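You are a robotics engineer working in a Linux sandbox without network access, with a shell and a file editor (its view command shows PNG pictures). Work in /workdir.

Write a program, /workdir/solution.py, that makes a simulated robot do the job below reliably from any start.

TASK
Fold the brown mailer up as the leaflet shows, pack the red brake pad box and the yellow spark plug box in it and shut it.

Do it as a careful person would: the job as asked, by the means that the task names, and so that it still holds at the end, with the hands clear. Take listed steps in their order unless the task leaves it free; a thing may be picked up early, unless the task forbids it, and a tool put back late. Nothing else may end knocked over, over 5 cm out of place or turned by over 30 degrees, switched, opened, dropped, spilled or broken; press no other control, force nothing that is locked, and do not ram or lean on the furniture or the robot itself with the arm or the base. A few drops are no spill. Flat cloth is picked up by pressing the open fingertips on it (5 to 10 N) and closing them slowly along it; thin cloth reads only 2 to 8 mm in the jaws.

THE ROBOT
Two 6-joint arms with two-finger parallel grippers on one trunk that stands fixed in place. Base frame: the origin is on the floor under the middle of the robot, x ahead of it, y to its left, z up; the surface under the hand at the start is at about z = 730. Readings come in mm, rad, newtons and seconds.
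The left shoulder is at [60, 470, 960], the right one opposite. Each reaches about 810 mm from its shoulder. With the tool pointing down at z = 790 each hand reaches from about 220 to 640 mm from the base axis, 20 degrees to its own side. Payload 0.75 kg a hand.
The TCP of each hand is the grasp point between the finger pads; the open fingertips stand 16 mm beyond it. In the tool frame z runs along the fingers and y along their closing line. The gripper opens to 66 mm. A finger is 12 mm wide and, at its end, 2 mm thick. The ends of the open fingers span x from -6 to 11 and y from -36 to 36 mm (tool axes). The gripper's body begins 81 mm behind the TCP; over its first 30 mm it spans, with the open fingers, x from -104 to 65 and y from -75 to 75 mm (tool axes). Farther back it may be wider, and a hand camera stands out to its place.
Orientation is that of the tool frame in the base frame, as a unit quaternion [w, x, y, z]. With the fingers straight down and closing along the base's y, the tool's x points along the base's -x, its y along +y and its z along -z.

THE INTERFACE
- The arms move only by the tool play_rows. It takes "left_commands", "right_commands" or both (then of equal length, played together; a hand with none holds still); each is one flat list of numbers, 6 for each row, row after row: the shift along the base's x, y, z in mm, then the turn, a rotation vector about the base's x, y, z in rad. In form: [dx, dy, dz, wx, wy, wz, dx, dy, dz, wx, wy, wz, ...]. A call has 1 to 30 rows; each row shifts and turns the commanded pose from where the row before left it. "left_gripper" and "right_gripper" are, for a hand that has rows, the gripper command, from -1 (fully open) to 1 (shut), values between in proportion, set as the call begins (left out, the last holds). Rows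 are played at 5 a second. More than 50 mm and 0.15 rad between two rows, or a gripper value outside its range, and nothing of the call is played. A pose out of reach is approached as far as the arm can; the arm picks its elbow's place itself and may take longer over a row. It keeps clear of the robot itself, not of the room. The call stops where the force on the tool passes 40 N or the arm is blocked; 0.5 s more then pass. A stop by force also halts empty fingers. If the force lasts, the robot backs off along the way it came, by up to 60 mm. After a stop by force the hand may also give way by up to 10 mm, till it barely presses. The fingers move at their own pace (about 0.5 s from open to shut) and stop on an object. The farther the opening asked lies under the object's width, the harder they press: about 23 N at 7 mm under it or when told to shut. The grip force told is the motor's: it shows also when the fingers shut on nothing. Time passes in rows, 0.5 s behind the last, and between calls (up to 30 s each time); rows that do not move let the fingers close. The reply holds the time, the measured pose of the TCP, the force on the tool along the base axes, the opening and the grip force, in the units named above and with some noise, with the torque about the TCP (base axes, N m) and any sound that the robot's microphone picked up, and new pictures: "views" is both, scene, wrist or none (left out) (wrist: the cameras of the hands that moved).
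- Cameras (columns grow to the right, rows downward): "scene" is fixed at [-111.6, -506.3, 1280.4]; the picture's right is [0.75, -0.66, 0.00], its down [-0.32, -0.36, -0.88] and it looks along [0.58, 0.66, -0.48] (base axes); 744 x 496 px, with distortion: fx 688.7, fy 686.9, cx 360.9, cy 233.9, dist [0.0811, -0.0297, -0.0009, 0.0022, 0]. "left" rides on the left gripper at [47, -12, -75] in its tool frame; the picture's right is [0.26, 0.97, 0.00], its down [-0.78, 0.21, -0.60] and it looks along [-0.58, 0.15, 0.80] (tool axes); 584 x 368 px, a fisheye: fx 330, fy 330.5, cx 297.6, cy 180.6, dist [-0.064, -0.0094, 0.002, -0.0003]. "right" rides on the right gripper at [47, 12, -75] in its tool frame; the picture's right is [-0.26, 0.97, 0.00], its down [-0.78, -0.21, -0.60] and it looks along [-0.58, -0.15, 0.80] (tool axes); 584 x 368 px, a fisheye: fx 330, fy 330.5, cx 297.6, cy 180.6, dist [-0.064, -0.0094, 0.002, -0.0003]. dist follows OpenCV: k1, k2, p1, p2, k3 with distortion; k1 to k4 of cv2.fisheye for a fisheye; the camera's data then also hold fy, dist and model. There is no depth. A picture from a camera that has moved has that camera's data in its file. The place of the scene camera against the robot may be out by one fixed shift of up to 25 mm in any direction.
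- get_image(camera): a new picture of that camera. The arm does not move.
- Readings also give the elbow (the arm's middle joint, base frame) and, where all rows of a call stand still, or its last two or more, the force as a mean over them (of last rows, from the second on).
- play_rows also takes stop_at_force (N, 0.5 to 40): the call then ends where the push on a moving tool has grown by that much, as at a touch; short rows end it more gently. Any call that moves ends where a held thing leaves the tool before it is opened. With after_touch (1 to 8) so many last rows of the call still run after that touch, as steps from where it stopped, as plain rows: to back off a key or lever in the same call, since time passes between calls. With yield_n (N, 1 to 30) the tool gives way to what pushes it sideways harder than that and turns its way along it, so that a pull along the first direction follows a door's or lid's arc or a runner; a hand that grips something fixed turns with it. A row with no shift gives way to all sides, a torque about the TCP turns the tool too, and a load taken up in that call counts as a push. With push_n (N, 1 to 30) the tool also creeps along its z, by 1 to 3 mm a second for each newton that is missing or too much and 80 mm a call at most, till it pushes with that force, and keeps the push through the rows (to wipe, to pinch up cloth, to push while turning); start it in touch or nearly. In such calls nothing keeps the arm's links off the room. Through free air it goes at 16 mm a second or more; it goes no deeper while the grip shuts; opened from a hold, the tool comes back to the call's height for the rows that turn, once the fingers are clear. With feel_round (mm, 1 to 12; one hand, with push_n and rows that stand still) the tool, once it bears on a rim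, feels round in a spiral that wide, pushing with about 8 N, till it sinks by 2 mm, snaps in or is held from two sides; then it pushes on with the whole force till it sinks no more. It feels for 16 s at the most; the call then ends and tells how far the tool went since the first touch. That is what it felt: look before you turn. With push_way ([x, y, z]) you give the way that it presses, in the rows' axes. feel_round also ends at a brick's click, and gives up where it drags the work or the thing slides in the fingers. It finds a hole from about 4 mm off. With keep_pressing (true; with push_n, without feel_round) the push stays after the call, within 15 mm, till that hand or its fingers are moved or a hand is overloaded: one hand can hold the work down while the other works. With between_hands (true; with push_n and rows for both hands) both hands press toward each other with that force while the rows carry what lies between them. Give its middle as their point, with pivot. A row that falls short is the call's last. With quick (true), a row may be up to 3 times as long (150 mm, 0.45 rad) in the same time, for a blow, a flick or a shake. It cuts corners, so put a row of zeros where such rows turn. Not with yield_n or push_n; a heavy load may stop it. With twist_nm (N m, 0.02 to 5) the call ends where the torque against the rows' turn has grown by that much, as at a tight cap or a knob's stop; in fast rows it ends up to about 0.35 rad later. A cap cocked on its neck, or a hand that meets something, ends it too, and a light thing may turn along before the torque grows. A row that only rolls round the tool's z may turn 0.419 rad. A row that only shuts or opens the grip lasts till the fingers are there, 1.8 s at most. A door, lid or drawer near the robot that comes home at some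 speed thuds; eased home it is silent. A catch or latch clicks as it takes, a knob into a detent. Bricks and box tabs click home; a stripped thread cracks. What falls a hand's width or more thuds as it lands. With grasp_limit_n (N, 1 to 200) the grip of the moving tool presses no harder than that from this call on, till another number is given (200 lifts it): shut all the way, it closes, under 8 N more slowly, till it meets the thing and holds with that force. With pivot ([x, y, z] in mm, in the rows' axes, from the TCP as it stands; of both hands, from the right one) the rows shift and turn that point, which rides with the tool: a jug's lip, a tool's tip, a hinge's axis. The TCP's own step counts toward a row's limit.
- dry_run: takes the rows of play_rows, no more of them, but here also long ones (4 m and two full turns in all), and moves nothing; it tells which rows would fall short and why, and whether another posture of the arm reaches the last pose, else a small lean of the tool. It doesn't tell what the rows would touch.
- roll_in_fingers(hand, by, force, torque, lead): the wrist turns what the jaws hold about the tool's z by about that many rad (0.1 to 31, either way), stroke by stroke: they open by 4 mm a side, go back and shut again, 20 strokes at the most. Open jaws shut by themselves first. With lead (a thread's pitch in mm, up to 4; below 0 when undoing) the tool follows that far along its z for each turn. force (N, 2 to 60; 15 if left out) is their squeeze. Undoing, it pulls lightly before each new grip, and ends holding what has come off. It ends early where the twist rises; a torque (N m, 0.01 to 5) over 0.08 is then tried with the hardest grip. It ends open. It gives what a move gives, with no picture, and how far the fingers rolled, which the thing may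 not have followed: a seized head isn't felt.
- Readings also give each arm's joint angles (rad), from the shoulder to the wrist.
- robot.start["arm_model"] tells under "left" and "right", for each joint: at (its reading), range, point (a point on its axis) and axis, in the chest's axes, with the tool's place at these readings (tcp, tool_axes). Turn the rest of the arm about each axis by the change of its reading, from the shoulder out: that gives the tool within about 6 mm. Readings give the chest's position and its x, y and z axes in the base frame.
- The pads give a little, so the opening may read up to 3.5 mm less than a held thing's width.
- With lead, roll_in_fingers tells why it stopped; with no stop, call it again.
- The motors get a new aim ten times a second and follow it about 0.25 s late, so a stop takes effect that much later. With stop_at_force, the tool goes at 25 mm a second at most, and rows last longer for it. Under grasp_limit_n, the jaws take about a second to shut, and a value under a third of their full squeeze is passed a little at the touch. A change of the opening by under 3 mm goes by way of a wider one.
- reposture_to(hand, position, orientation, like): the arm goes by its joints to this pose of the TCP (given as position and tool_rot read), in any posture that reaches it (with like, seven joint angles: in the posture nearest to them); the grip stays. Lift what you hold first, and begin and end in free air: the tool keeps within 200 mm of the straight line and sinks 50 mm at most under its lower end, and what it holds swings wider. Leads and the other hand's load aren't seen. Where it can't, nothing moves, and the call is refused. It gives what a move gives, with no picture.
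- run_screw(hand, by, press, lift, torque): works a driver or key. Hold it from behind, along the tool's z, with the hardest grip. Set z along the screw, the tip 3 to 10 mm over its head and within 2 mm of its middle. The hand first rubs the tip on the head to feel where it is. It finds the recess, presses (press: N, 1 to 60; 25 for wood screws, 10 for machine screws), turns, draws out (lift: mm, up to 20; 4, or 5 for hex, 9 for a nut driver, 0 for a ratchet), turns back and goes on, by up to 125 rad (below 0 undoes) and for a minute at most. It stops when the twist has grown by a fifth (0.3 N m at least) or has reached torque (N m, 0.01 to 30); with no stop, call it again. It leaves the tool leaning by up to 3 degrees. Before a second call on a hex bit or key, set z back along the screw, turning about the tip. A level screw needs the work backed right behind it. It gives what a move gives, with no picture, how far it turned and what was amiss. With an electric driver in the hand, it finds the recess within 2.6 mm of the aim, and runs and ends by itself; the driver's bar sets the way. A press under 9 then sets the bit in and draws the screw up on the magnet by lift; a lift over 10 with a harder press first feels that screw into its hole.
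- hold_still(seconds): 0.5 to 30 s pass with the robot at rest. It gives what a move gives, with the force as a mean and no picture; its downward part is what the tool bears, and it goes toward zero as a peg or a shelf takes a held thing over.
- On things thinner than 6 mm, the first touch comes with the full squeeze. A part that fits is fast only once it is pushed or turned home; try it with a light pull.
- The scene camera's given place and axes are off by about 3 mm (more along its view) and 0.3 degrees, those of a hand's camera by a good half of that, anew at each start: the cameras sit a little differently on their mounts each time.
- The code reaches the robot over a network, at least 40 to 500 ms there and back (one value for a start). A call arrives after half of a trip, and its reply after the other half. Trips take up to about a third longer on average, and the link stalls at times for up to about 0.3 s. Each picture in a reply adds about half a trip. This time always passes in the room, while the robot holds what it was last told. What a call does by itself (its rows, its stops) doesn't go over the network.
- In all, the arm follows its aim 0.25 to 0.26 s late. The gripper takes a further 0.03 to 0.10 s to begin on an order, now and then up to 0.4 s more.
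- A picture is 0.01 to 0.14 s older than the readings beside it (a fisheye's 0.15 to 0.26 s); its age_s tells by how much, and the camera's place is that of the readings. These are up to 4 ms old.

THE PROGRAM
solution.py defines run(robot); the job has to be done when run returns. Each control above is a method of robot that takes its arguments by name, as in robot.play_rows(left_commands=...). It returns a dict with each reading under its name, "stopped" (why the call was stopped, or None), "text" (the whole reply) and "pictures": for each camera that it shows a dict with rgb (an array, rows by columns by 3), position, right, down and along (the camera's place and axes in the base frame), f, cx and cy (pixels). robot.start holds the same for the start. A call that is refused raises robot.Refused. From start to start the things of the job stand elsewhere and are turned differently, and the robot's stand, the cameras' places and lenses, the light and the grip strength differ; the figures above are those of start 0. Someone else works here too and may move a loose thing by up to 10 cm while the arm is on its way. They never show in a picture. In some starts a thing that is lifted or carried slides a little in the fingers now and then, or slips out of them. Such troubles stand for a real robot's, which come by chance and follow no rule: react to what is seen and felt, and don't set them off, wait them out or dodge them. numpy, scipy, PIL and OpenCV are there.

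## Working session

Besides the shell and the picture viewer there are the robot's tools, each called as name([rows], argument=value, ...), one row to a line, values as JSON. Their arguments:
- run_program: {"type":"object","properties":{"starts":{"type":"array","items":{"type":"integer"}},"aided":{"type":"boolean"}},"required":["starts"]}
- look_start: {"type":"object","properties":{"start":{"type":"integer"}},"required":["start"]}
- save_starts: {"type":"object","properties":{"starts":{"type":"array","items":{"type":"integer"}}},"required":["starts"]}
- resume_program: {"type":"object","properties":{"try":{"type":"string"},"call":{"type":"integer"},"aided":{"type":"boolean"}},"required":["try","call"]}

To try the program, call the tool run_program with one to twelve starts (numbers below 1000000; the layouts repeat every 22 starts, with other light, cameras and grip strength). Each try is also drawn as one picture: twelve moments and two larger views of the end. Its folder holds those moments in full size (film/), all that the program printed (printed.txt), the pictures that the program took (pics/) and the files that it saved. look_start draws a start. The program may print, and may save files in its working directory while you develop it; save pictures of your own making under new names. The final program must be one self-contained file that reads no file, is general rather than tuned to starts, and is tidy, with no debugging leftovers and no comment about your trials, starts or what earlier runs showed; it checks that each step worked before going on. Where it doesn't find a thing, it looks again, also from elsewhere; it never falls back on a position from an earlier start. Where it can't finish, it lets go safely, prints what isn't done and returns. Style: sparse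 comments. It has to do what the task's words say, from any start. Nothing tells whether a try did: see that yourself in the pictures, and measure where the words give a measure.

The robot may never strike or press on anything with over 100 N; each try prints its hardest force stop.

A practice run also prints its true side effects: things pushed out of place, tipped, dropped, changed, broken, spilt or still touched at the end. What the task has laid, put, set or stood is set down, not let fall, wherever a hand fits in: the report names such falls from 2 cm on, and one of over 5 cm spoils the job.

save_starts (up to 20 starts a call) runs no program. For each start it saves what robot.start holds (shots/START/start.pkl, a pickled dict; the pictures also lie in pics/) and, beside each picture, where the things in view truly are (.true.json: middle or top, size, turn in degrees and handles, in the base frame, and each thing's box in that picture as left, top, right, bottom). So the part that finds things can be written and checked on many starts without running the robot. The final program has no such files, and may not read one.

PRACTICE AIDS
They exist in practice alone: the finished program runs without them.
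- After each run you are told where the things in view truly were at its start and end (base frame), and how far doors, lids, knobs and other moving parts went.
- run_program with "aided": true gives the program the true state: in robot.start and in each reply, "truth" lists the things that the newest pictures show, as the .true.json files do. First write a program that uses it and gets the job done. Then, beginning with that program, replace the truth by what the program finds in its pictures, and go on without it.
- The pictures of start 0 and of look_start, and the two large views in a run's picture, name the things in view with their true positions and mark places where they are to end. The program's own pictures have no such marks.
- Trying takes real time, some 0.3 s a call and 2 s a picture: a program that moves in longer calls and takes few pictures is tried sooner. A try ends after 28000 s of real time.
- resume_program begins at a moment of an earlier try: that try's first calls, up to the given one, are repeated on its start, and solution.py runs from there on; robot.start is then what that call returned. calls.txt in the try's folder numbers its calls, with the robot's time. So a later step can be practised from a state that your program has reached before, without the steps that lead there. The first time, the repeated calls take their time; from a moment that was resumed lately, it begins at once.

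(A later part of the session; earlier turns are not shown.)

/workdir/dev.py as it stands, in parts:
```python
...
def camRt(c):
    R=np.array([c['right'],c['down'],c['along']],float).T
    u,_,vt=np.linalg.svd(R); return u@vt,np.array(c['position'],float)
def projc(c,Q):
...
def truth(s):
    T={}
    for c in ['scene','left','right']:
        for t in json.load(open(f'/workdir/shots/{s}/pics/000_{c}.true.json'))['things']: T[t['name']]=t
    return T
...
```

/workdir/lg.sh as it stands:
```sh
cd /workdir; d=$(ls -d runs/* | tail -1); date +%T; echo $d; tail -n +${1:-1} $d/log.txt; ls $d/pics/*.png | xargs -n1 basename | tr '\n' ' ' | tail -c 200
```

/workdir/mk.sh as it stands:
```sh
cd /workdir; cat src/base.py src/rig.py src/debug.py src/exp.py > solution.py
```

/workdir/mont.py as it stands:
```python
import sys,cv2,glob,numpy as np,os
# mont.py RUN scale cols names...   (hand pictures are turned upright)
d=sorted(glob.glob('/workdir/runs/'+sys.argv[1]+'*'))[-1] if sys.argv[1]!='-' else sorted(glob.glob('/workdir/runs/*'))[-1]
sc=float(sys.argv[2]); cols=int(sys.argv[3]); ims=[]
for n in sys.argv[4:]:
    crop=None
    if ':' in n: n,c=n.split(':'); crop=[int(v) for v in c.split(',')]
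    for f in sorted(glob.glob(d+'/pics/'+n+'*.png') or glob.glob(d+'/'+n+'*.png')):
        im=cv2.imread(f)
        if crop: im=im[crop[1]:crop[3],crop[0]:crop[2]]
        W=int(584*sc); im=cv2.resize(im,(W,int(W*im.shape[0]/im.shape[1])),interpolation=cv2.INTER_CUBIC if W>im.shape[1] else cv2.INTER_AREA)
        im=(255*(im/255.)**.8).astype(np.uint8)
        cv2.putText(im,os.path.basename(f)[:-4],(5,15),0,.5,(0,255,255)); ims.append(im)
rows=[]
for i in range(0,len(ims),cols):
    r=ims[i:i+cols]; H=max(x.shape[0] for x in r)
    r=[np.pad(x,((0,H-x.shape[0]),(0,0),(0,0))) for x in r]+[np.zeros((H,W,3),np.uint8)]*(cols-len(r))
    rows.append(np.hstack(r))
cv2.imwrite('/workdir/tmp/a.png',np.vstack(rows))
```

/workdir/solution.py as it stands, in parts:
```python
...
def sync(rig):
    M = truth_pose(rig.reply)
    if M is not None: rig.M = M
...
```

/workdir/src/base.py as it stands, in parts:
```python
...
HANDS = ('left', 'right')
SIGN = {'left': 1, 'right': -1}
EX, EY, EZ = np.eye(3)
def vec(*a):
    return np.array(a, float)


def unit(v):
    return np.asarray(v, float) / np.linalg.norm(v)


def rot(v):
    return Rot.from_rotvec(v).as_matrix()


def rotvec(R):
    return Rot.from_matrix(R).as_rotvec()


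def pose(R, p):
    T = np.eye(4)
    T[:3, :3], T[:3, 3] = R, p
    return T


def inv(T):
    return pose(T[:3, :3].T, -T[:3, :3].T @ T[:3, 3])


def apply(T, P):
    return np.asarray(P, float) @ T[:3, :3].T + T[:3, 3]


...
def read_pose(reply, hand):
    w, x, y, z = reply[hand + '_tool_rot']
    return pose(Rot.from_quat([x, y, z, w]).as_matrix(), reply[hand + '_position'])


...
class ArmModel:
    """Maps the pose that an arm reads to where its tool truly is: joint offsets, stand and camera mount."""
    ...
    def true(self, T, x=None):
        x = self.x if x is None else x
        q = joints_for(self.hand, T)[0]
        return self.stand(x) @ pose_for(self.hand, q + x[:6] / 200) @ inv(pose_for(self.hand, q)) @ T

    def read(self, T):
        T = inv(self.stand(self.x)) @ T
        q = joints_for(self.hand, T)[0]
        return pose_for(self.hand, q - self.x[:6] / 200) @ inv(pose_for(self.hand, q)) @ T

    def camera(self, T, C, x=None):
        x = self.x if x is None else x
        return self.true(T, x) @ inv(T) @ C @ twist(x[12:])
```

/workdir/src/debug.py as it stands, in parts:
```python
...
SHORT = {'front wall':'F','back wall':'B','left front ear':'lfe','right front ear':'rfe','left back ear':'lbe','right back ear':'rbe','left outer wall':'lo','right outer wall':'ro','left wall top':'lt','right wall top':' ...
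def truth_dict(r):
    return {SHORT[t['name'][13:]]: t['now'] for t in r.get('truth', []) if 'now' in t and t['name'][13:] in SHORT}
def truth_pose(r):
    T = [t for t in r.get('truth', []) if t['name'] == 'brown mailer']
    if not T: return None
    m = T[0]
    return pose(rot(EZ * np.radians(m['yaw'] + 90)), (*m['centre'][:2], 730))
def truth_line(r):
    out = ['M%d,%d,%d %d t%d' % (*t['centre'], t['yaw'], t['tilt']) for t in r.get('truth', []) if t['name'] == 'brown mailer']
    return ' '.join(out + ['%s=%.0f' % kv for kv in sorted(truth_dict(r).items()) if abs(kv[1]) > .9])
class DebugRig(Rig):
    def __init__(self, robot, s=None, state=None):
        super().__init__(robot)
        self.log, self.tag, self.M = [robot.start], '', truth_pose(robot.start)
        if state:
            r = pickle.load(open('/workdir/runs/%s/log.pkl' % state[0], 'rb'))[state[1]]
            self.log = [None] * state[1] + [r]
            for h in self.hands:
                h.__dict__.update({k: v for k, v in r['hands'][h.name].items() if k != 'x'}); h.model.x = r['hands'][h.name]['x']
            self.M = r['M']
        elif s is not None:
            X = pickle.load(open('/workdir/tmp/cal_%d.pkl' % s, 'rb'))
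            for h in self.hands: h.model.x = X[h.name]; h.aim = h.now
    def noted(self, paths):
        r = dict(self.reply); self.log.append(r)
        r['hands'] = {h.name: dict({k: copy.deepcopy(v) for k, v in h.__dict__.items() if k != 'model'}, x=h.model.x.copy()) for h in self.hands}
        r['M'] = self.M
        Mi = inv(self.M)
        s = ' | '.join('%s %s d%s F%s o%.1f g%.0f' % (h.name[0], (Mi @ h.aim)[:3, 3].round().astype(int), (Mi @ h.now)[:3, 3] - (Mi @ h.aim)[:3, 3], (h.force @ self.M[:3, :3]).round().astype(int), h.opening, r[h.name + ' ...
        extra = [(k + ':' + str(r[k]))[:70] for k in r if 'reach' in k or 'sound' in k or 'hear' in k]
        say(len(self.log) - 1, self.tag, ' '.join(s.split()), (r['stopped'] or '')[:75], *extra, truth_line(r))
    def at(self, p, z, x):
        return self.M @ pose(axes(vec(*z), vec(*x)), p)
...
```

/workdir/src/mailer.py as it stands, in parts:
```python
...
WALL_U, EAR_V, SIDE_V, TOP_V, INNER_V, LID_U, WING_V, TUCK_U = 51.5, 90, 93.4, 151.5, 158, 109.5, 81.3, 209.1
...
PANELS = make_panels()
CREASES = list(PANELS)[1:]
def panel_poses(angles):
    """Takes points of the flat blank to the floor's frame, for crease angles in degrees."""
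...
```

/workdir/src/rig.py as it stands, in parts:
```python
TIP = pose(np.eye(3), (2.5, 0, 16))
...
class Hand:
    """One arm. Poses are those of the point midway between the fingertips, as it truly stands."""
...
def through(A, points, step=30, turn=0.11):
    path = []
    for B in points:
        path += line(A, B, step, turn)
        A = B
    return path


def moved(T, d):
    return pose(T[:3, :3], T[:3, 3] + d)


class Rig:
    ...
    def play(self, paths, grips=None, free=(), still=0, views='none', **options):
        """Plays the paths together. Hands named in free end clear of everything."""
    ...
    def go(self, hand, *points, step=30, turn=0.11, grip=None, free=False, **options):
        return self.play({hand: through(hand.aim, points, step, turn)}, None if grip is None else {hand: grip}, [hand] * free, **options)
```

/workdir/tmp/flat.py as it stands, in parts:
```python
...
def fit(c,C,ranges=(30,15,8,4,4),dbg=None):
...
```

```bash
cd /workdir && echo 'cd /workdir; cat src/base.py src/rig.py src/mailer.py src/debug.py src/steps.py src/exp.py > solution.py' > mk.sh && python3 - <<'EOF'
s=open('/workdir/src/debug.py').read()
old=s[s.index("def truth_pose(r):"):s.index("def truth_line(r):")]
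new='''def truth_pose(r):
    T = {t['name']: t for t in r.get('truth', [])}
    if 'brown mailer' not in T: return None
    m = T['brown mailer']; A, B = [(0, 0)], [m['centre'][:2]]
    PP = panel_poses({LONG[k]: v for k, v in truth_dict(r).items()})
    for k, t in T.items():
        n = LONG.get(SHORT.get(k[13:]))
        if n and all(p == 'floor' or 'brown mailer ' + FULL[p] in T for p in chain(n)):
            A.append(apply(PP[n], (*PIVOT[n], 1.5))[:2]); B.append(t['pivot'][:2])
    from scipy.optimize import least_squares
    a0 = np.radians(m['yaw'] + 90); A, B = np.array(A), np.array(B)
    def res(x): return np.r_[np.ravel(A @ rot(EZ * x[2])[:2, :2].T + x[:2] - B), (x[2] - a0) * 57]
    x = least_squares(res, [*m['centre'][:2], a0], loss='soft_l1').x
    return pose(rot(EZ * x[2]), (*x[:2], 730))
LONG = dict(F='front', B='back', lid='lid', tuck='tuck', **{s[0] + k: s + ' ' + v for s in HANDS for k, v in dict(fe='front ear', be='back ear', o='outer', t='top', i='inner', w='wing').items()})
FULL = {LONG[v]: k for k, v in SHORT.items()}
def chain(n): return [] if n == 'floor' else [PANELS[n][0]] + chain(PANELS[n][0])
PIVOT = {n: PANELS[n][1] for n in CREASES}
for s_ in HANDS:
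    PIVOT[s_ + ' front ear'] = (-80.7, 90 * SIGN[s_]); PIVOT[s_ + ' back ear'] = (80.7, 90 * SIGN[s_]); PIVOT[s_ + ' wing'] = (158, WING_V * SIGN[s_])
'''
s=s.replace(old,new)
s=s.replace("    def at(self, p, z, x):","""    def sync(self, views=None):
        if views: self.play({self.left: [self.left.aim]}, views=views)
        M = truth_pose(self.reply)
        if M is not None: self.M = M
    def at(self, p, z, x):""")
s=s.replace("(k + ':' + str(r[k]))[:70]","(k[:5] + ':' + str(r[k]))[:110]")
open('/workdir/src/debug.py','w').write(s)
EOF
python3 - <<'EOF'
import sys,pickle; sys.path.insert(0,'/workdir')
for f in ('base','rig','mailer'): exec(open('/workdir/src/%s.py'%f).read())
import os; os.chdir('/workdir/tmp'); exec(open('/workdir/src/debug.py').read())
from dev import truth
import collections
D=collections.defaultdict(list)
for s in range(22):
    T=truth(s); M=truth_pose({'truth':list(T.values())})
    for k,t in T.items():
        if 'pivot' in t and k[13:] in SHORT: D[k[13:]].append(apply(inv(M),t['pivot']))
for k,v in D.items(): print(k,len(v),np.mean(v,0),np.std(v,0))
EOF
cat > src/steps.py <<'EOF'


def grip_for(opening):
    return 1 - opening / 33


def lean(u, v):
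    """The way up the fingers, leaning by these angles (degrees) toward u and v."""
    return unit((np.tan(np.radians(u)), np.tan(np.radians(v)), 1))


def finger(M, tip, shaft, other, opening, flip):
    """The pose that puts one fingertip at tip; the other finger lies toward other. All in the frame M."""
    z = -unit(shaft)
    y = unit(other - np.dot(other, z) * z)
    return M @ pose(np.stack([np.cross(flip * y, z), flip * y, z], 1), tip + y * (opening / 2 + 0.5))


def on_panel(name, point, angles):
    return apply(panel_poses(angles)[name], point)
EOF
cat > src/exp.py <<'EOF'


START, STATE = 4, None
def job(rig):
    L, R = rig.hands
    rig.tag = 'hold'
    hold = lambda z: rig.at(vec(-30, -50, z), (0, 0, -1), (1, 0, 0))
    W = lambda p, t=50, o=40, roll=0: finger(rig.M, vec(*p), lean(0, t), rot(-lean(0, t) * np.radians(roll)) @ -EY, o, -1)
    rig.play({R: through(R.aim, [hold(150), hold(30)]), L: through(L.aim, [W((170, 150, 100)), W((170, 142, 25))])}, {R: grip_for(60), L: grip_for(40)}, free=[L, R])
    rig.play({R: through(R.aim, [hold(9)], 8), L: through(L.aim, [W((170, 140, 6))], 8)}, free=[L, R], views='both')
    rig.play({R: through(R.aim, [hold(-3)], 3), L: through(L.aim, [W((170, 138, 0.5))], 3)}, still=1)
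    rig.sync()
    rig.tag = 'butt'
    rig.go(L, W((170, 119, 0.5)), step=4)
    rig.tag = 'crack'
    path = [W(on_panel('left wing', (170, 131.5, 0.5), {'back': 22 * s, 'lid': 10 * s, 'left wing': 12 * s}) + vec(0, -12.5, 0)) for s in np.linspace(0, 1, 13)]
    rig.go(L, *path[:4])
    rig.go(L, *path[4:], views='both')
    rig.go(L, *path[:3:-2], moved(path[4], rig.M[:3, 1] * 24), step=10, free=True)
    rig.sync()
    rig.tag = 'under'
    rig.go(L, W((160, 142, 1.5), 55), W((160, 120, 1.5), 55), step=5)
    def A(th, v):
        return W(on_panel('back', (152, v, -3), {'back': th}), 55, 40, np.clip(th - 15, 0, 90))
    rig.go(L, A(10, 115), A(20, 105), A(30, 95), step=10)
    rig.go(L, *[A(t, 92) for t in (40, 50, 60)], step=15)
    rig.go(L, *[A(t, 92) for t in (70, 80, 90, 95)], step=15, views='both')
    rig.go(L, *[A(t, 92) for t in (80, 65, 50, 40)], A(35, 160), step=20, free=True, views='both')
EOF
sh mk.sh
```

```text
left outer wall 21 [ 0.1 93.4  1. ] [0.3 0.2 0. ]
back wall 18 [51.5  0.1  1. ] [0.4 0.2 0. ]
front wall 17 [-51.5  -0.1   1. ] [0.3 0.3 0. ]
left back ear 19 [81.3 89.9  1. ] [0.3 0.2 0. ]
left front ear 18 [-81.3  90.    1. ] [0.4 0.2 0. ]
left wall top 19 [ -0.  151.4   1. ] [0.2 0.2 0. ]
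left inner wall 12 [ -0.  158.1   1. ] [0.2 0.3 0. ]
left lid wing 8 [157.9  81.8   1. ] [0.2 0.3 0. ]
lid 7 [109.4  -0.1   1. ] [0.2 0.3 0. ]
right front ear 11 [-81.1 -89.9   1. ] [0.3 0.2 0. ]
right inner wall 9 [   0.1 -157.9    1. ] [0.5 0.2 0. ]
right wall top 7 [  -0.1 -151.4    1. ] [0.3 0.2 0. ]
right outer wall 11 [ -0.1 -93.3   1. ] [0.2 0.3 0. ]
tuck flap 3 [208.9  -0.    1. ] [0.1 0.1 0. ]
right back ear 8 [ 81.3 -90.    1. ] [0.3 0.3 0. ]
right lid wing 2 [157.5 -82.1   1. ] [0.1 0.1 0. ]
```

run_program(starts=[4], aided=true)

```text
start 4: the program ran to its end; ended at 35 s after 13 calls; force stops 0; side effects: mailer is still touched; picture: runs/019_start4/film.png
truly, at the start (base frame, mm): brown mailer middle [306.0, 24.0, 731.0], turned -98.0 degrees; red brake pad box middle [545.0, -137.0, 741.0], turned 14.0 degrees; brown mailer inside top [310.0, 24.0, 733.0], turned -98.0 degrees; yellow spark plug box middle [524.0, -251.0, 741.0], turned 76.0 degrees; round orange lens middle [405.0, -300.0, 754.0], turned -90.0 degrees; round orange lens middle [305.0, -300.0, 754.0], turned -90.0 degrees; chrome reflector bowl middle [370.0, -385.0, 741.0], turned -90.0 degrees; blue jet kit box middle [324.0, -230.0, 739.0], turned -90.0 degrees; large white bulb middle [280.0, -417.0, 757.0], turned -90.0 degrees; brown mailer left outer wall middle [324.0, 146.0, 731.0], turned to -0.0 degrees (shut 90.0, open 0.0); brown mailer left back ear middle [400.0, 124.0, 731.0], turned to 0.0 degrees (shut 90.0, open 0.0); brown mailer back wall middle [386.0, 13.0, 731.0], turned to -0.0 degrees (shut 90.0, open 0.0); black lamp housing middle [485.0, -435.0, 744.0], turned -90.0 degrees; brown mailer left wall top middle [328.0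, 178.0, 731.0], turned to -0.0 degrees (shut 90.0, open 0.0); red reflector button middle [360.0, -457.0, 737.0], turned -90.0 degrees; brown mailer left front ear middle [244.0, 147.0, 731.0], turned to -0.0 degrees (shut 90.0, open 0.0)
truly, at the end (base frame, mm): brown mailer middle [308.0, 27.0, 731.0], turned -99.0 degrees; red brake pad box middle [545.0, -137.0, 741.0], turned 14.0 degrees; brown mailer inside top [312.0, 27.0, 733.0], turned -99.0 degrees; yellow spark plug box middle [524.0, -251.0, 741.0], turned 76.0 degrees; brown mailer front wall middle [229.0, 40.0, 732.0], turned to 0.1 degrees (shut 90.0, open 0.0); brown mailer right front ear middle [213.0, -71.0, 732.0], turned to 0.0 degrees (shut 90.0, open 0.0); brown mailer right outer wall middle [289.0, -94.0, 732.0], turned to 0.0 degrees (shut 90.0, open 0.0); brown mailer left lid wing middle [482.0, 104.0, 732.0], turned to -0.0 degrees (shut 90.0, open 0.0); brown mailer left back ear middle [404.0, 126.0, 732.0], turned to 0.0 degrees (shut 90.0, open 0.0); brown mailer right wall top middle [284.0, -126.0, 732.0], turned to -0.0 degrees (shut 90.0, open 0.0); brown mailer back wall middle [388.0, 15.0, 732.0], turned to -0.0 degrees (shut 90.0, open 0.0); brown mailer right back ear middle [369.0, -96.0, 731.0], turned to 0.0 degrees (shut 90.0, open 0.0); brown mailer right inner wall middle [279.0, -157.0, 732.0], turned to -0.0 degrees (shut 90.0, open 0.0); brown mailer left wall top middle [333.0, 180.0, 732.0], turned to 0.0 degrees (shut 90.0, open 0.0); brown mailer left inner wall middle [338.0, 211.0, 732.0], turned to 0.0 degrees (shut 90.0, open 0.0); brown mailer left outer wall middle [328.0, 148.0, 732.0], turned to -0.0 degrees (shut 90.0, open 0.0)
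truly, parts that move: brown mailer left outer wall turns from 90 (shut) to 0 (open) degrees: -0 at the start, -0 to -0 on the way, -0 at the end; brown mailer left back ear turns from 90 (shut) to 0 (open) degrees: 0 at the start, 0 to 0 on the way, 0 at the end; brown mailer back wall turns from 90 (shut) to 0 (open) degrees: -0 at the start, -0 to 0.1 on the way, -0 at the end; brown mailer left wall top turns from 90 (shut) to 0 (open) degrees: -0 at the start, -0 to -0 on the way, 0 at the end; brown mailer left front ear turns from 90 (shut) to 0 (open) degrees: -0 at the start, -0 to -0 on the way, 0 at the end; brown mailer left lid wing turns from 90 (shut) to 0 (open) degrees: 0 at the start, 0 to 1 on the way, -0 at the end; brown mailer front wall turns from 90 (shut) to 0 (open) degrees: 0 at the start, 0 to 0.1 on the way, 0.1 at the end; brown mailer right front ear turns from 90 (shut) to 0 (open) degrees: -0 at the start, -0 to -0 on the way, 0 at the end
```

```bash
cd /workdir && sh lg.sh
```

```text
17:37:45
runs/019_start4
1 hold r [-30 -50 90] d[0.5 1.6 1.5] F[0 1 3] o60.0 g0 | l [170 129 41] d[-0.2 -1.5 0. ] F[-8 3 4] o40.0 g0  M306,24,731 -98 t0
2 hold r [-30 -50 30] d[0.7 1.3 2.7] F[0 2 4] o60.0 g0 | l [170 129 41] d[-0.1 -1.6 0. ] F[-7 2 4] o40.0 g0  M306,24,731 -98 t0
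3 hold r [-30 -50 9] d[ 0.4 0.2 -0.1] F[ 0 -1 3] o60.0 g0 | l [170 127 22] d[ 0.5 -0.3 0.5] F[-9 4 5] o40.0 g0  M306,24,731 -98 t0
4 hold r [-30 -50 -3] d[0.4 2.1 5.8] F[ -4 -14 13] o60.7 g2 | l [170 125 16] d[1.6 1.1 2.2] F[-10 4 8] o39.8 g0  M307,26,731 -98 t0
5 butt l [170 106 16] d[ 7.9 12.3 2.3] F[-9 7 8] o39.8 g0  M308,26,731 -99 t0
6 crack l [169 106 33] d[-2.5 -0.4 -5.3] F[12 -5 -9] o40.0 g0  M308,26,731 -99 t0 lw=1
7 crack l [152 105 79] d[-0.6 1.5 -5.3] F[12 -4 -7] o40.0 g0  M308,27,731 -99 t0 lw=1
8 crack l [168 130 38] d[-0.9 2.5 -5.3] F[12 -3 -8] o40.0 g0  M308,27,731 -99 t0
9 under l [160 108 18] d[ 0.7 -2.2 5. ] F[-9 3 5] o40.0 g0  M308,27,731 -99 t0
10 under l [135 84 64] d[ 1.2 -0.8 0.6] F[10 -4 -6] o40.0 g0  M308,27,731 -99 t0
11 under l [91 84 98] d[-0.2 -2. 1.2] F[10 -4 -6] o40.0 g0  M308,27,731 -99 t0
12 under l [ 27 90 105] d[ 0.2 -1. 0.7] F[ 9 -3 -6] o40.0 g0  M308,27,731 -99 t0
13 under l [129 149 71] d[ 1.7 -0.4 4.1] F[ 5 -2 -1] o40.0 g0  M308,27,731 -99 t0
000_left.png 000_right.png 000_scene.png 004_left.png 004_right.png 004_scene.png 009_left.png 009_scene.png 015_left.png 015_scene.png 016_left.png 016_scene.png 
```

```bash
cd /workdir && head -c 900 runs/019_start4/calls.txt; cat tmp/stiff.py; python3 mont.py - 1.2 2 004_left 009_left
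```

```text
1 6.8 s play_rows
2 7.9 s play_rows
3 9.2 s play_rows
4 11.4 s play_rows
5 13.2 s play_rows
6 14.8 s play_rows
7 17.5 s play_rows
8 20.9 s play_rows
9 23.7 s play_rows
10 26.1 s play_rows
11 28.1 s play_rows
12 30.2 s play_rows
13 34.3 s play_rows
import sys,pickle,glob; sys.path.insert(0,'/workdir')
exec(open('/workdir/src/base.py').read()+open('/workdir/src/rig.py').read())
from scipy.optimize import least_squares
np.set_printoptions(precision=2,suppress=True,linewidth=200)
L=pickle.load(open(sorted(glob.glob('runs/011*'))[-1]+'/log.pkl','rb')); h='left'
E=[];Js=[];F=[]
for r in L[1:]:
    H=r['hands'][h]; T=H['reading']; q=joints_for(h,T)[0]
    e=q-joints_for(h,H['goal'])[0]; J=jacobian(h,q,(T@TIP)[:3,3])/1000
    if (T@TIP)[2,3]<738 and H['aim'][2,3]<729: E.append(e);Js.append(J);F.append(H['force'])
E=np.array(E);Js=np.array(Js);F=np.array(F); W=1/vec(3,6,4,3,3,3)*1000
def est(k):
    out=[];rs=[]
    for e,J in zip(E,Js):
        A=J.T/k[:,None]; f=np.linalg.lstsq(A*W[:,None],e*W,rcond=None)[0]; out.append(f); rs.append((A@f-e)*W)
    return np.array(out),np.array(rs)
k0=vec(43,265,227,10,37,10.4)
def res(x):
    f,r=est(k0*np.exp(x)); return np.r_[r.ravel(),((f-F)/vec(6,6,4)).ravel(),x/2]
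o=least_squares(res,np.zeros(6),loss='soft_l1'); k=k0*np.exp(o.x); print(len(E),k)
f,r=est(k); print(r.std(0)); print(np.c_[E*1000,f,F][::3].round(0))
```

View /workdir/tmp/a.png

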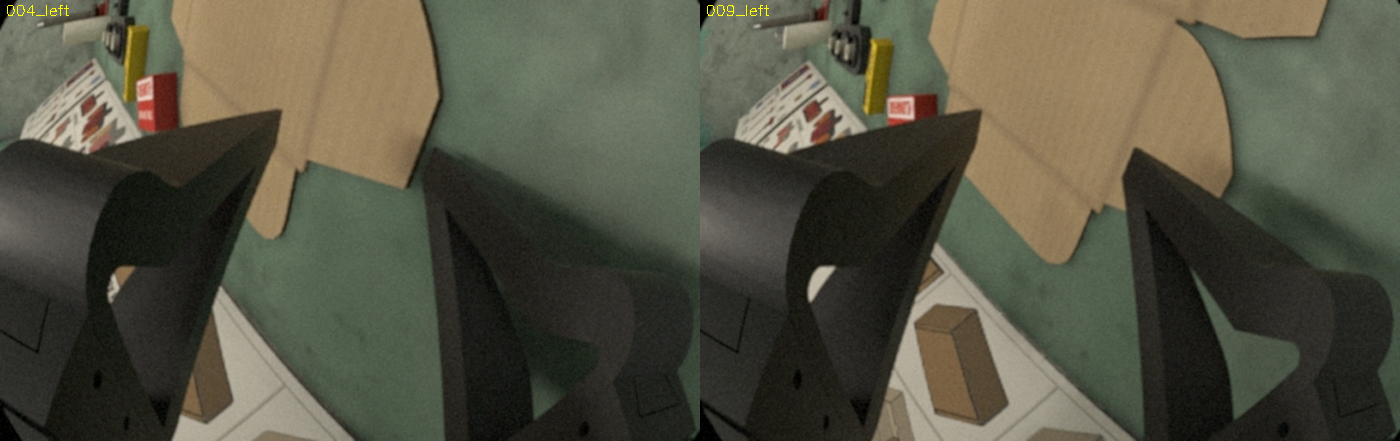

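```bash
cd /workdir && python3 - <<'EOF'
s=open('/workdir/src/debug.py').read()
s=s.replace("    def noted(self, paths):\n","""        for h in self.hands:
            if not hasattr(h, 'sent'): h.sent = h.reading
        inner = Hand.row
        def row(h, G):
            r = inner(h, G); h.sent = pose(rot(r[3:]) @ h.sent[:3, :3], h.sent[:3, 3] + r[:3]); return r
        Hand.row = row
    def noted(self, paths):
""")
open('/workdir/src/debug.py','w').write(s)
EOF
cat > tmp/t.py <<'EOF'
exec(open('/workdir/tmp/flat.py').read().split("if __name__")[0])
exec(open('/workdir/src/rig.py').read())
for run,k in (('019_start4',3),('019_start4',7),('015_start0',5),('015_start0',13),('012_start4',4)):
  L=pickle.load(open('runs/%s/log.pkl'%run,'rb')); r=L[k]
  for h,c in r['pictures'].items():
    if h=='scene': continue
    A=ArmModel(h); A.x=r['hands'][h]['x']; T=read_pose(r,h); M=r['M']
    C0=inv(M)@A.camera(T,pose(*camRt(c))); dbg=[]; o=fit(c,C0,dbg=dbg)
    if o is None: print('none'); continue
    C=o[0]; tip0=inv(M)@A.true(T)@TIP; tip=C@inv(C0)@tip0
    print(run,k,h,o[1].sum(),np.median(abs(o[2])).round(2),tip0[:3,3],tip[:3,3]-tip0[:3,3],np.degrees(rotvec(C[:3,:3]@C0[:3,:3].T)))
    op=r[h+'_opening']; P_=np.array([(x,s*op/2,0) for s in(1,-1) for x in(-4.5,4.5)])
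    for q in projc(c,apply(inv(C0)@tip0,P_)): cv2.circle(dbg[0],tuple((q*2+.5).astype(int)),2,(255,255,0),-1)
    cv2.imwrite('tmp/d_%s_%d_%s.png'%(run,k,h),dbg[0])
cv2.imwrite('tmp/a.png',np.vstack([cv2.imread('tmp/d_019_start4_3_left.png')[:480],cv2.imread('tmp/d_015_start0_5_left.png')[:480]]))
EOF
python3 tmp/t.py
```

```text
none
019_start4 3 left 43 0.2 [170.48 126.5   22.22] [-5.18  4.13 11.54] [1.68 1.87 0.55]
019_start4 7 left 72 0.26 [150.92 106.43  73.71] [-2.15 -0.33 -0.41] [ 0.15 -0.38  0.17]
015_start0 5 left 64 0.27 [ 75.64 113.41   2.19] [-1.71 -2.38  0.51] [-0.24  0.12 -0.41]
015_start0 13 left 31 0.18 [171.   102.49   2.78] [-9.93 -0.94  2.46] [0.53 0.32 0.86]
012_start4 4 left 46 0.27 [ 77.28 111.16   2.35] [-3.38  2.06  0.35] [-0.71  0.21  0.66]
```

View /workdir/tmp/a.png

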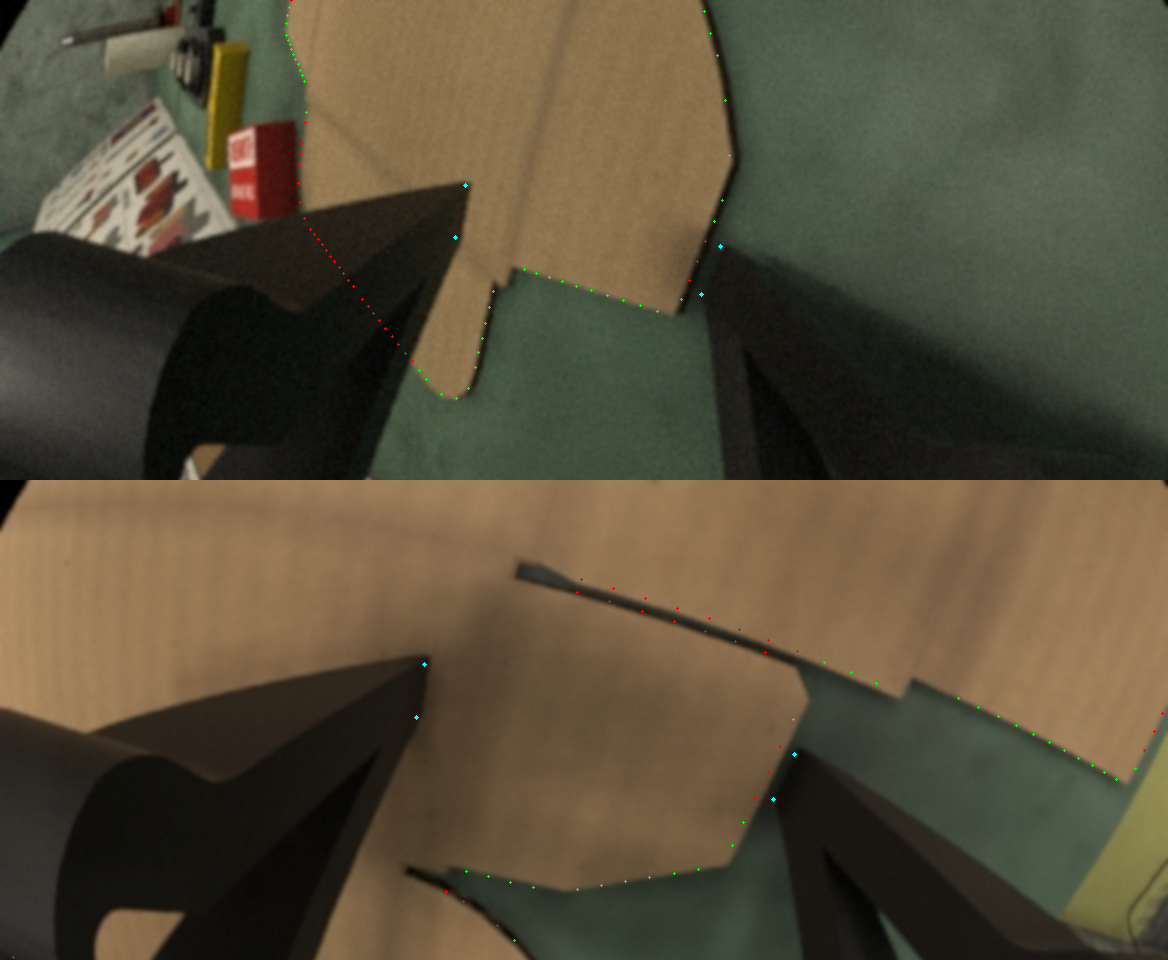

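```bash
cd /workdir && ls && cat mk.sh lg.sh && wc -l src/*.py
```

```text
dev.py
lg.sh
mk.sh
mont.py
pics
runs
shots
solution.py
src
start0
tmp
cd /workdir; cat src/base.py src/rig.py src/mailer.py src/debug.py src/steps.py src/exp.py > solution.py
cd /workdir; d=$(ls -d runs/* | tail -1); date +%T; echo $d; tail -n +${1:-1} $d/log.txt; ls $d/pics/*.png | xargs -n1 basename | tr '\n' ' ' | tail -c 200
  125 src/base.py
   71 src/debug.py
   28 src/exp.py
   32 src/exp_cal.py
   43 src/mailer.py
  106 src/rig.py
   33 src/rig0.py
   75 src/rig1.py
   20 src/steps.py
  533 total
```

```bash
cd /workdir && cat src/base.py src/rig.py
```

```text
import numpy as np
import cv2
from scipy.spatial.transform import Rotation as Rot

HANDS = ('left', 'right')
SIGN = {'left': 1, 'right': -1}
EX, EY, EZ = np.eye(3)


def vec(*a):
    return np.array(a, float)


def unit(v):
    return np.asarray(v, float) / np.linalg.norm(v)


def rot(v):
    return Rot.from_rotvec(v).as_matrix()


def rotvec(R):
    return Rot.from_matrix(R).as_rotvec()


def pose(R, p):
    T = np.eye(4)
    T[:3, :3], T[:3, 3] = R, p
    return T


def inv(T):
    return pose(T[:3, :3].T, -T[:3, :3].T @ T[:3, 3])


def apply(T, P):
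    return np.asarray(P, float) @ T[:3, :3].T + T[:3, 3]


def axes(z, x):
    """Tool orientation with the fingers along z and the camera side nearest to x."""
    z = unit(z)
    x = unit(x - np.dot(x, z) * z)
    return np.stack([x, np.cross(z, x), z], 1)


def blend(A, B, t):
    return pose(rot(t * rotvec(B[:3, :3] @ A[:3, :3].T)) @ A[:3, :3], A[:3, 3] + t * (B[:3, 3] - A[:3, 3]))


def read_pose(reply, hand):
    w, x, y, z = reply[hand + '_tool_rot']
    return pose(Rot.from_quat([x, y, z, w]).as_matrix(), reply[hand + '_position'])


UPPER, FORE, TOOL, BEND = 305.9, 300.0, 199.7, 0.1974
LIMITS = vec((-3.05, 3.05), (-1.81, 1.22), (0.035, 3.1), (-3.05, 3.05), (-1.83, 2.19), (-3.05, 3.05))


def joints_for(hand, T):
    """Joint angles for a tool pose and the reach that is left over (mm)."""
    s = SIGN[hand]
    w = T[:3, 3] - TOOL * T[:3, 2] - vec(60, 470 * s, 960)
    az, r, d = np.arctan2(w[1], w[0]), np.hypot(w[0], w[1]), np.linalg.norm(w)
    spare = UPPER + FORE - d
    d = min(d, UPPER + FORE - 1e-3)
    up = np.arctan2(r, w[2]) - np.arccos(np.clip((UPPER ** 2 + d * d - FORE ** 2) / (2 * UPPER * d), -1, 1))
    fore = np.arctan2(r - UPPER * np.sin(up), w[2] - UPPER * np.cos(up))
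    L = (rot(az * EZ) @ rot(fore * EY)).T @ T[:3, :3]
    a, b, c = Rot.from_matrix(L).as_euler('ZYZ')
    return vec(-s * az, up - BEND, fore - up + BEND, -s * a, b, -s * c), spare


def pose_for(hand, q):
    s = SIGN[hand]
    Rz, up, fore = rot(-s * q[0] * EZ), q[1] + BEND, q[1] + q[2]
    wrist = vec(60, 470 * s, 960) + Rz @ vec(UPPER * np.sin(up) + FORE * np.sin(fore), 0, UPPER * np.cos(up) + FORE * np.cos(fore))
    R = Rz @ Rot.from_euler('YZY', (fore, -s * q[3], q[4])).as_matrix() @ rot(-s * q[5] * EZ)
    return pose(R, wrist + TOOL * R[:, 2])


def jacobian(hand, q, point):
    """How a point that rides with the tool moves with each joint (mm per rad)."""
    s = SIGN[hand]
    Rz, shoulder = rot(-s * q[0] * EZ), vec(60, 470 * s, 960)
    elbow = shoulder + UPPER * Rz @ rot((q[1] + BEND) * EY) @ EZ
    fore = Rz @ rot((q[1] + q[2]) * EY) @ EZ
    wrist, bend = elbow + FORE * fore, rot(-s * q[3] * fore) @ Rz @ EY
    ways = (-s * EZ, Rz @ EY, Rz @ EY, -s * fore, bend, -s * rot(q[4] * bend) @ fore)
    return np.cross(ways, point - np.array([shoulder, shoulder, elbow, wrist, wrist, wrist])).T


def twist(x):
    """A small pose from a shift (mm) and a turn (in mm at a 200 mm lever)."""
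    return pose(rot(np.asarray(x[3:6]) / 200), x[:3])


def untwist(T):
    return np.r_[T[:3, 3], 200 * rotvec(T[:3, :3])]


class ArmModel:
    """Maps the pose that an arm reads to where its tool truly is: joint offsets, stand and camera mount."""
    PRIOR = np.r_[[6] * 6, 3, 3, 3, 1.5, 1.5, 1.5, 2, 2, 2, 0.7, 0.7, 0.7]
    CENTRE = pose(np.eye(3), (330, 0, 780))

    def __init__(self, hand):
        self.hand, self.x = hand, np.zeros(18)

    def stand(self, x):
        return self.CENTRE @ twist(x[6:12]) @ inv(self.CENTRE)

    def true(self, T, x=None):
        x = self.x if x is None else x
        q = joints_for(self.hand, T)[0]
        return self.stand(x) @ pose_for(self.hand, q + x[:6] / 200) @ inv(pose_for(self.hand, q)) @ T

    def read(self, T):
        T = inv(self.stand(self.x)) @ T
        q = joints_for(self.hand, T)[0]
        return pose_for(self.hand, q - self.x[:6] / 200) @ inv(pose_for(self.hand, q)) @ T

    def camera(self, T, C, x=None):
        x = self.x if x is None else x
        return self.true(T, x) @ inv(T) @ C @ twist(x[12:])


TIP = pose(np.eye(3), (2.5, 0, 16))
PLAY = vec(2.8, 11.5, 6.5, 3.2, 3.1, 3.3) / 1000
GIVE = vec(0, 3.3, 1.0, 0, 10, 0) / 1000


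def sag(hand, q):
    """How far gravity pulls each joint from its aim."""
    elbow = UPPER * np.sin(q[1] + BEND)
    fore = FORE * np.sin(q[1] + q[2])
    out = 80 * (np.sin(q[1] + q[2]) * np.cos(q[4]) + np.cos(q[1] + q[2]) * np.sin(q[4]) * np.cos(q[3]))
    wrist = 80 * (np.cos(q[1] + q[2]) * np.sin(q[4]) + np.sin(q[1] + q[2]) * np.cos(q[4]) * np.cos(q[3]))
    return GIVE * 9.81e-3 * vec(0, 2.1 * elbow + 1.3 * fore + 0.9 * out, 1.3 * fore + 0.9 * out, 0, 0.9 * wrist, 0)


class Hand:
    """One arm. Poses are those of the point midway between the fingertips, as it truly stands."""

    def __init__(self, name, reply):
        self.name, self.sign, self.model = name, SIGN[name], ArmModel(name)
        self.slack, self.grip = np.zeros(6), -1.0
        self.take(reply)
        self.cmd = self.drive(self.reading)
        self.aim, self.goal = self.now, self.reading

    def take(self, reply):
        self.reading = read_pose(reply, self.name)
        self.opening = reply[self.name + '_opening']
        self.force = vec(*reply[self.name + '_contact_force'])

    @property
    def now(self):
        return self.model.true(self.reading) @ TIP

    def drive(self, T):
        q = joints_for(self.name, T)[0]
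        return pose_for(self.name, q + PLAY * self.slack - sag(self.name, q)) @ inv(pose_for(self.name, q)) @ T

    def row(self, G):
        T = self.model.read(G @ inv(TIP))
        step = joints_for(self.name, T)[0] - joints_for(self.name, self.goal)[0]
        self.slack = np.clip(self.slack + step / 0.0012, -1, 1)
        A, self.cmd = self.cmd, self.drive(T)
        self.aim, self.goal = G, T
        return np.r_[self.cmd[:3, 3] - A[:3, 3], rotvec(self.cmd[:3, :3] @ A[:3, :3].T)]

    def trim(self):
        """In free air, what is left between aim and reading is an error in the tracked command."""
        self.cmd = self.drive(self.reading)
        self.goal = self.reading


def line(A, B, step=30, turn=0.11):
    n = max(np.linalg.norm(B[:3, 3] - A[:3, 3]) / step, np.linalg.norm(rotvec(B[:3, :3] @ A[:3, :3].T)) / turn)
    n = max(1, int(np.ceil(n - 1e-6)))
    return [blend(A, B, (i + 1) / n) for i in range(n)]


def through(A, points, step=30, turn=0.11):
    path = []
    for B in points:
        path += line(A, B, step, turn)
        A = B
    return path


def moved(T, d):
    return pose(T[:3, :3], T[:3, 3] + d)


class Rig:
    def __init__(self, robot):
        self.robot, self.reply = robot, robot.start
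        self.left, self.right = self.hands = [Hand(h, robot.start) for h in HANDS]

    def play(self, paths, grips=None, free=(), still=0, views='none', **options):
        """Plays the paths together. Hands named in free end clear of everything."""
        n = max(len(p) for p in paths.values()) + still
        for hand, grip in (grips or {}).items():
            hand.grip = grip
        for k in range(0, n, 30):
            args = {}
            for hand, path in paths.items():
                rows = [hand.row(path[min(i, len(path) - 1)]) for i in range(k, min(n, k + 30))]
                args[hand.name + '_commands'] = [float(x) for x in np.ravel(rows)]
                args[hand.name + '_gripper'] = float(hand.grip)
            self.reply = self.robot.play_rows(**args, views=views if k + 30 >= n else 'none', **options)
            for hand in self.hands:
                hand.take(self.reply)
            if self.reply['stopped']:
                for hand in paths:
                    hand.cmd, hand.goal, hand.aim = hand.reading, hand.reading, hand.now
                    hand.slack[:] = 0
            self.noted(paths)
            if self.reply['stopped']:
                return False
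        for hand in free:
            hand.trim()
        return True

    def noted(self, paths):
        pass

    def go(self, hand, *points, step=30, turn=0.11, grip=None, free=False, **options):
        return self.play({hand: through(hand.aim, points, step, turn)}, None if grip is None else {hand: grip}, [hand] * free, **options)
```

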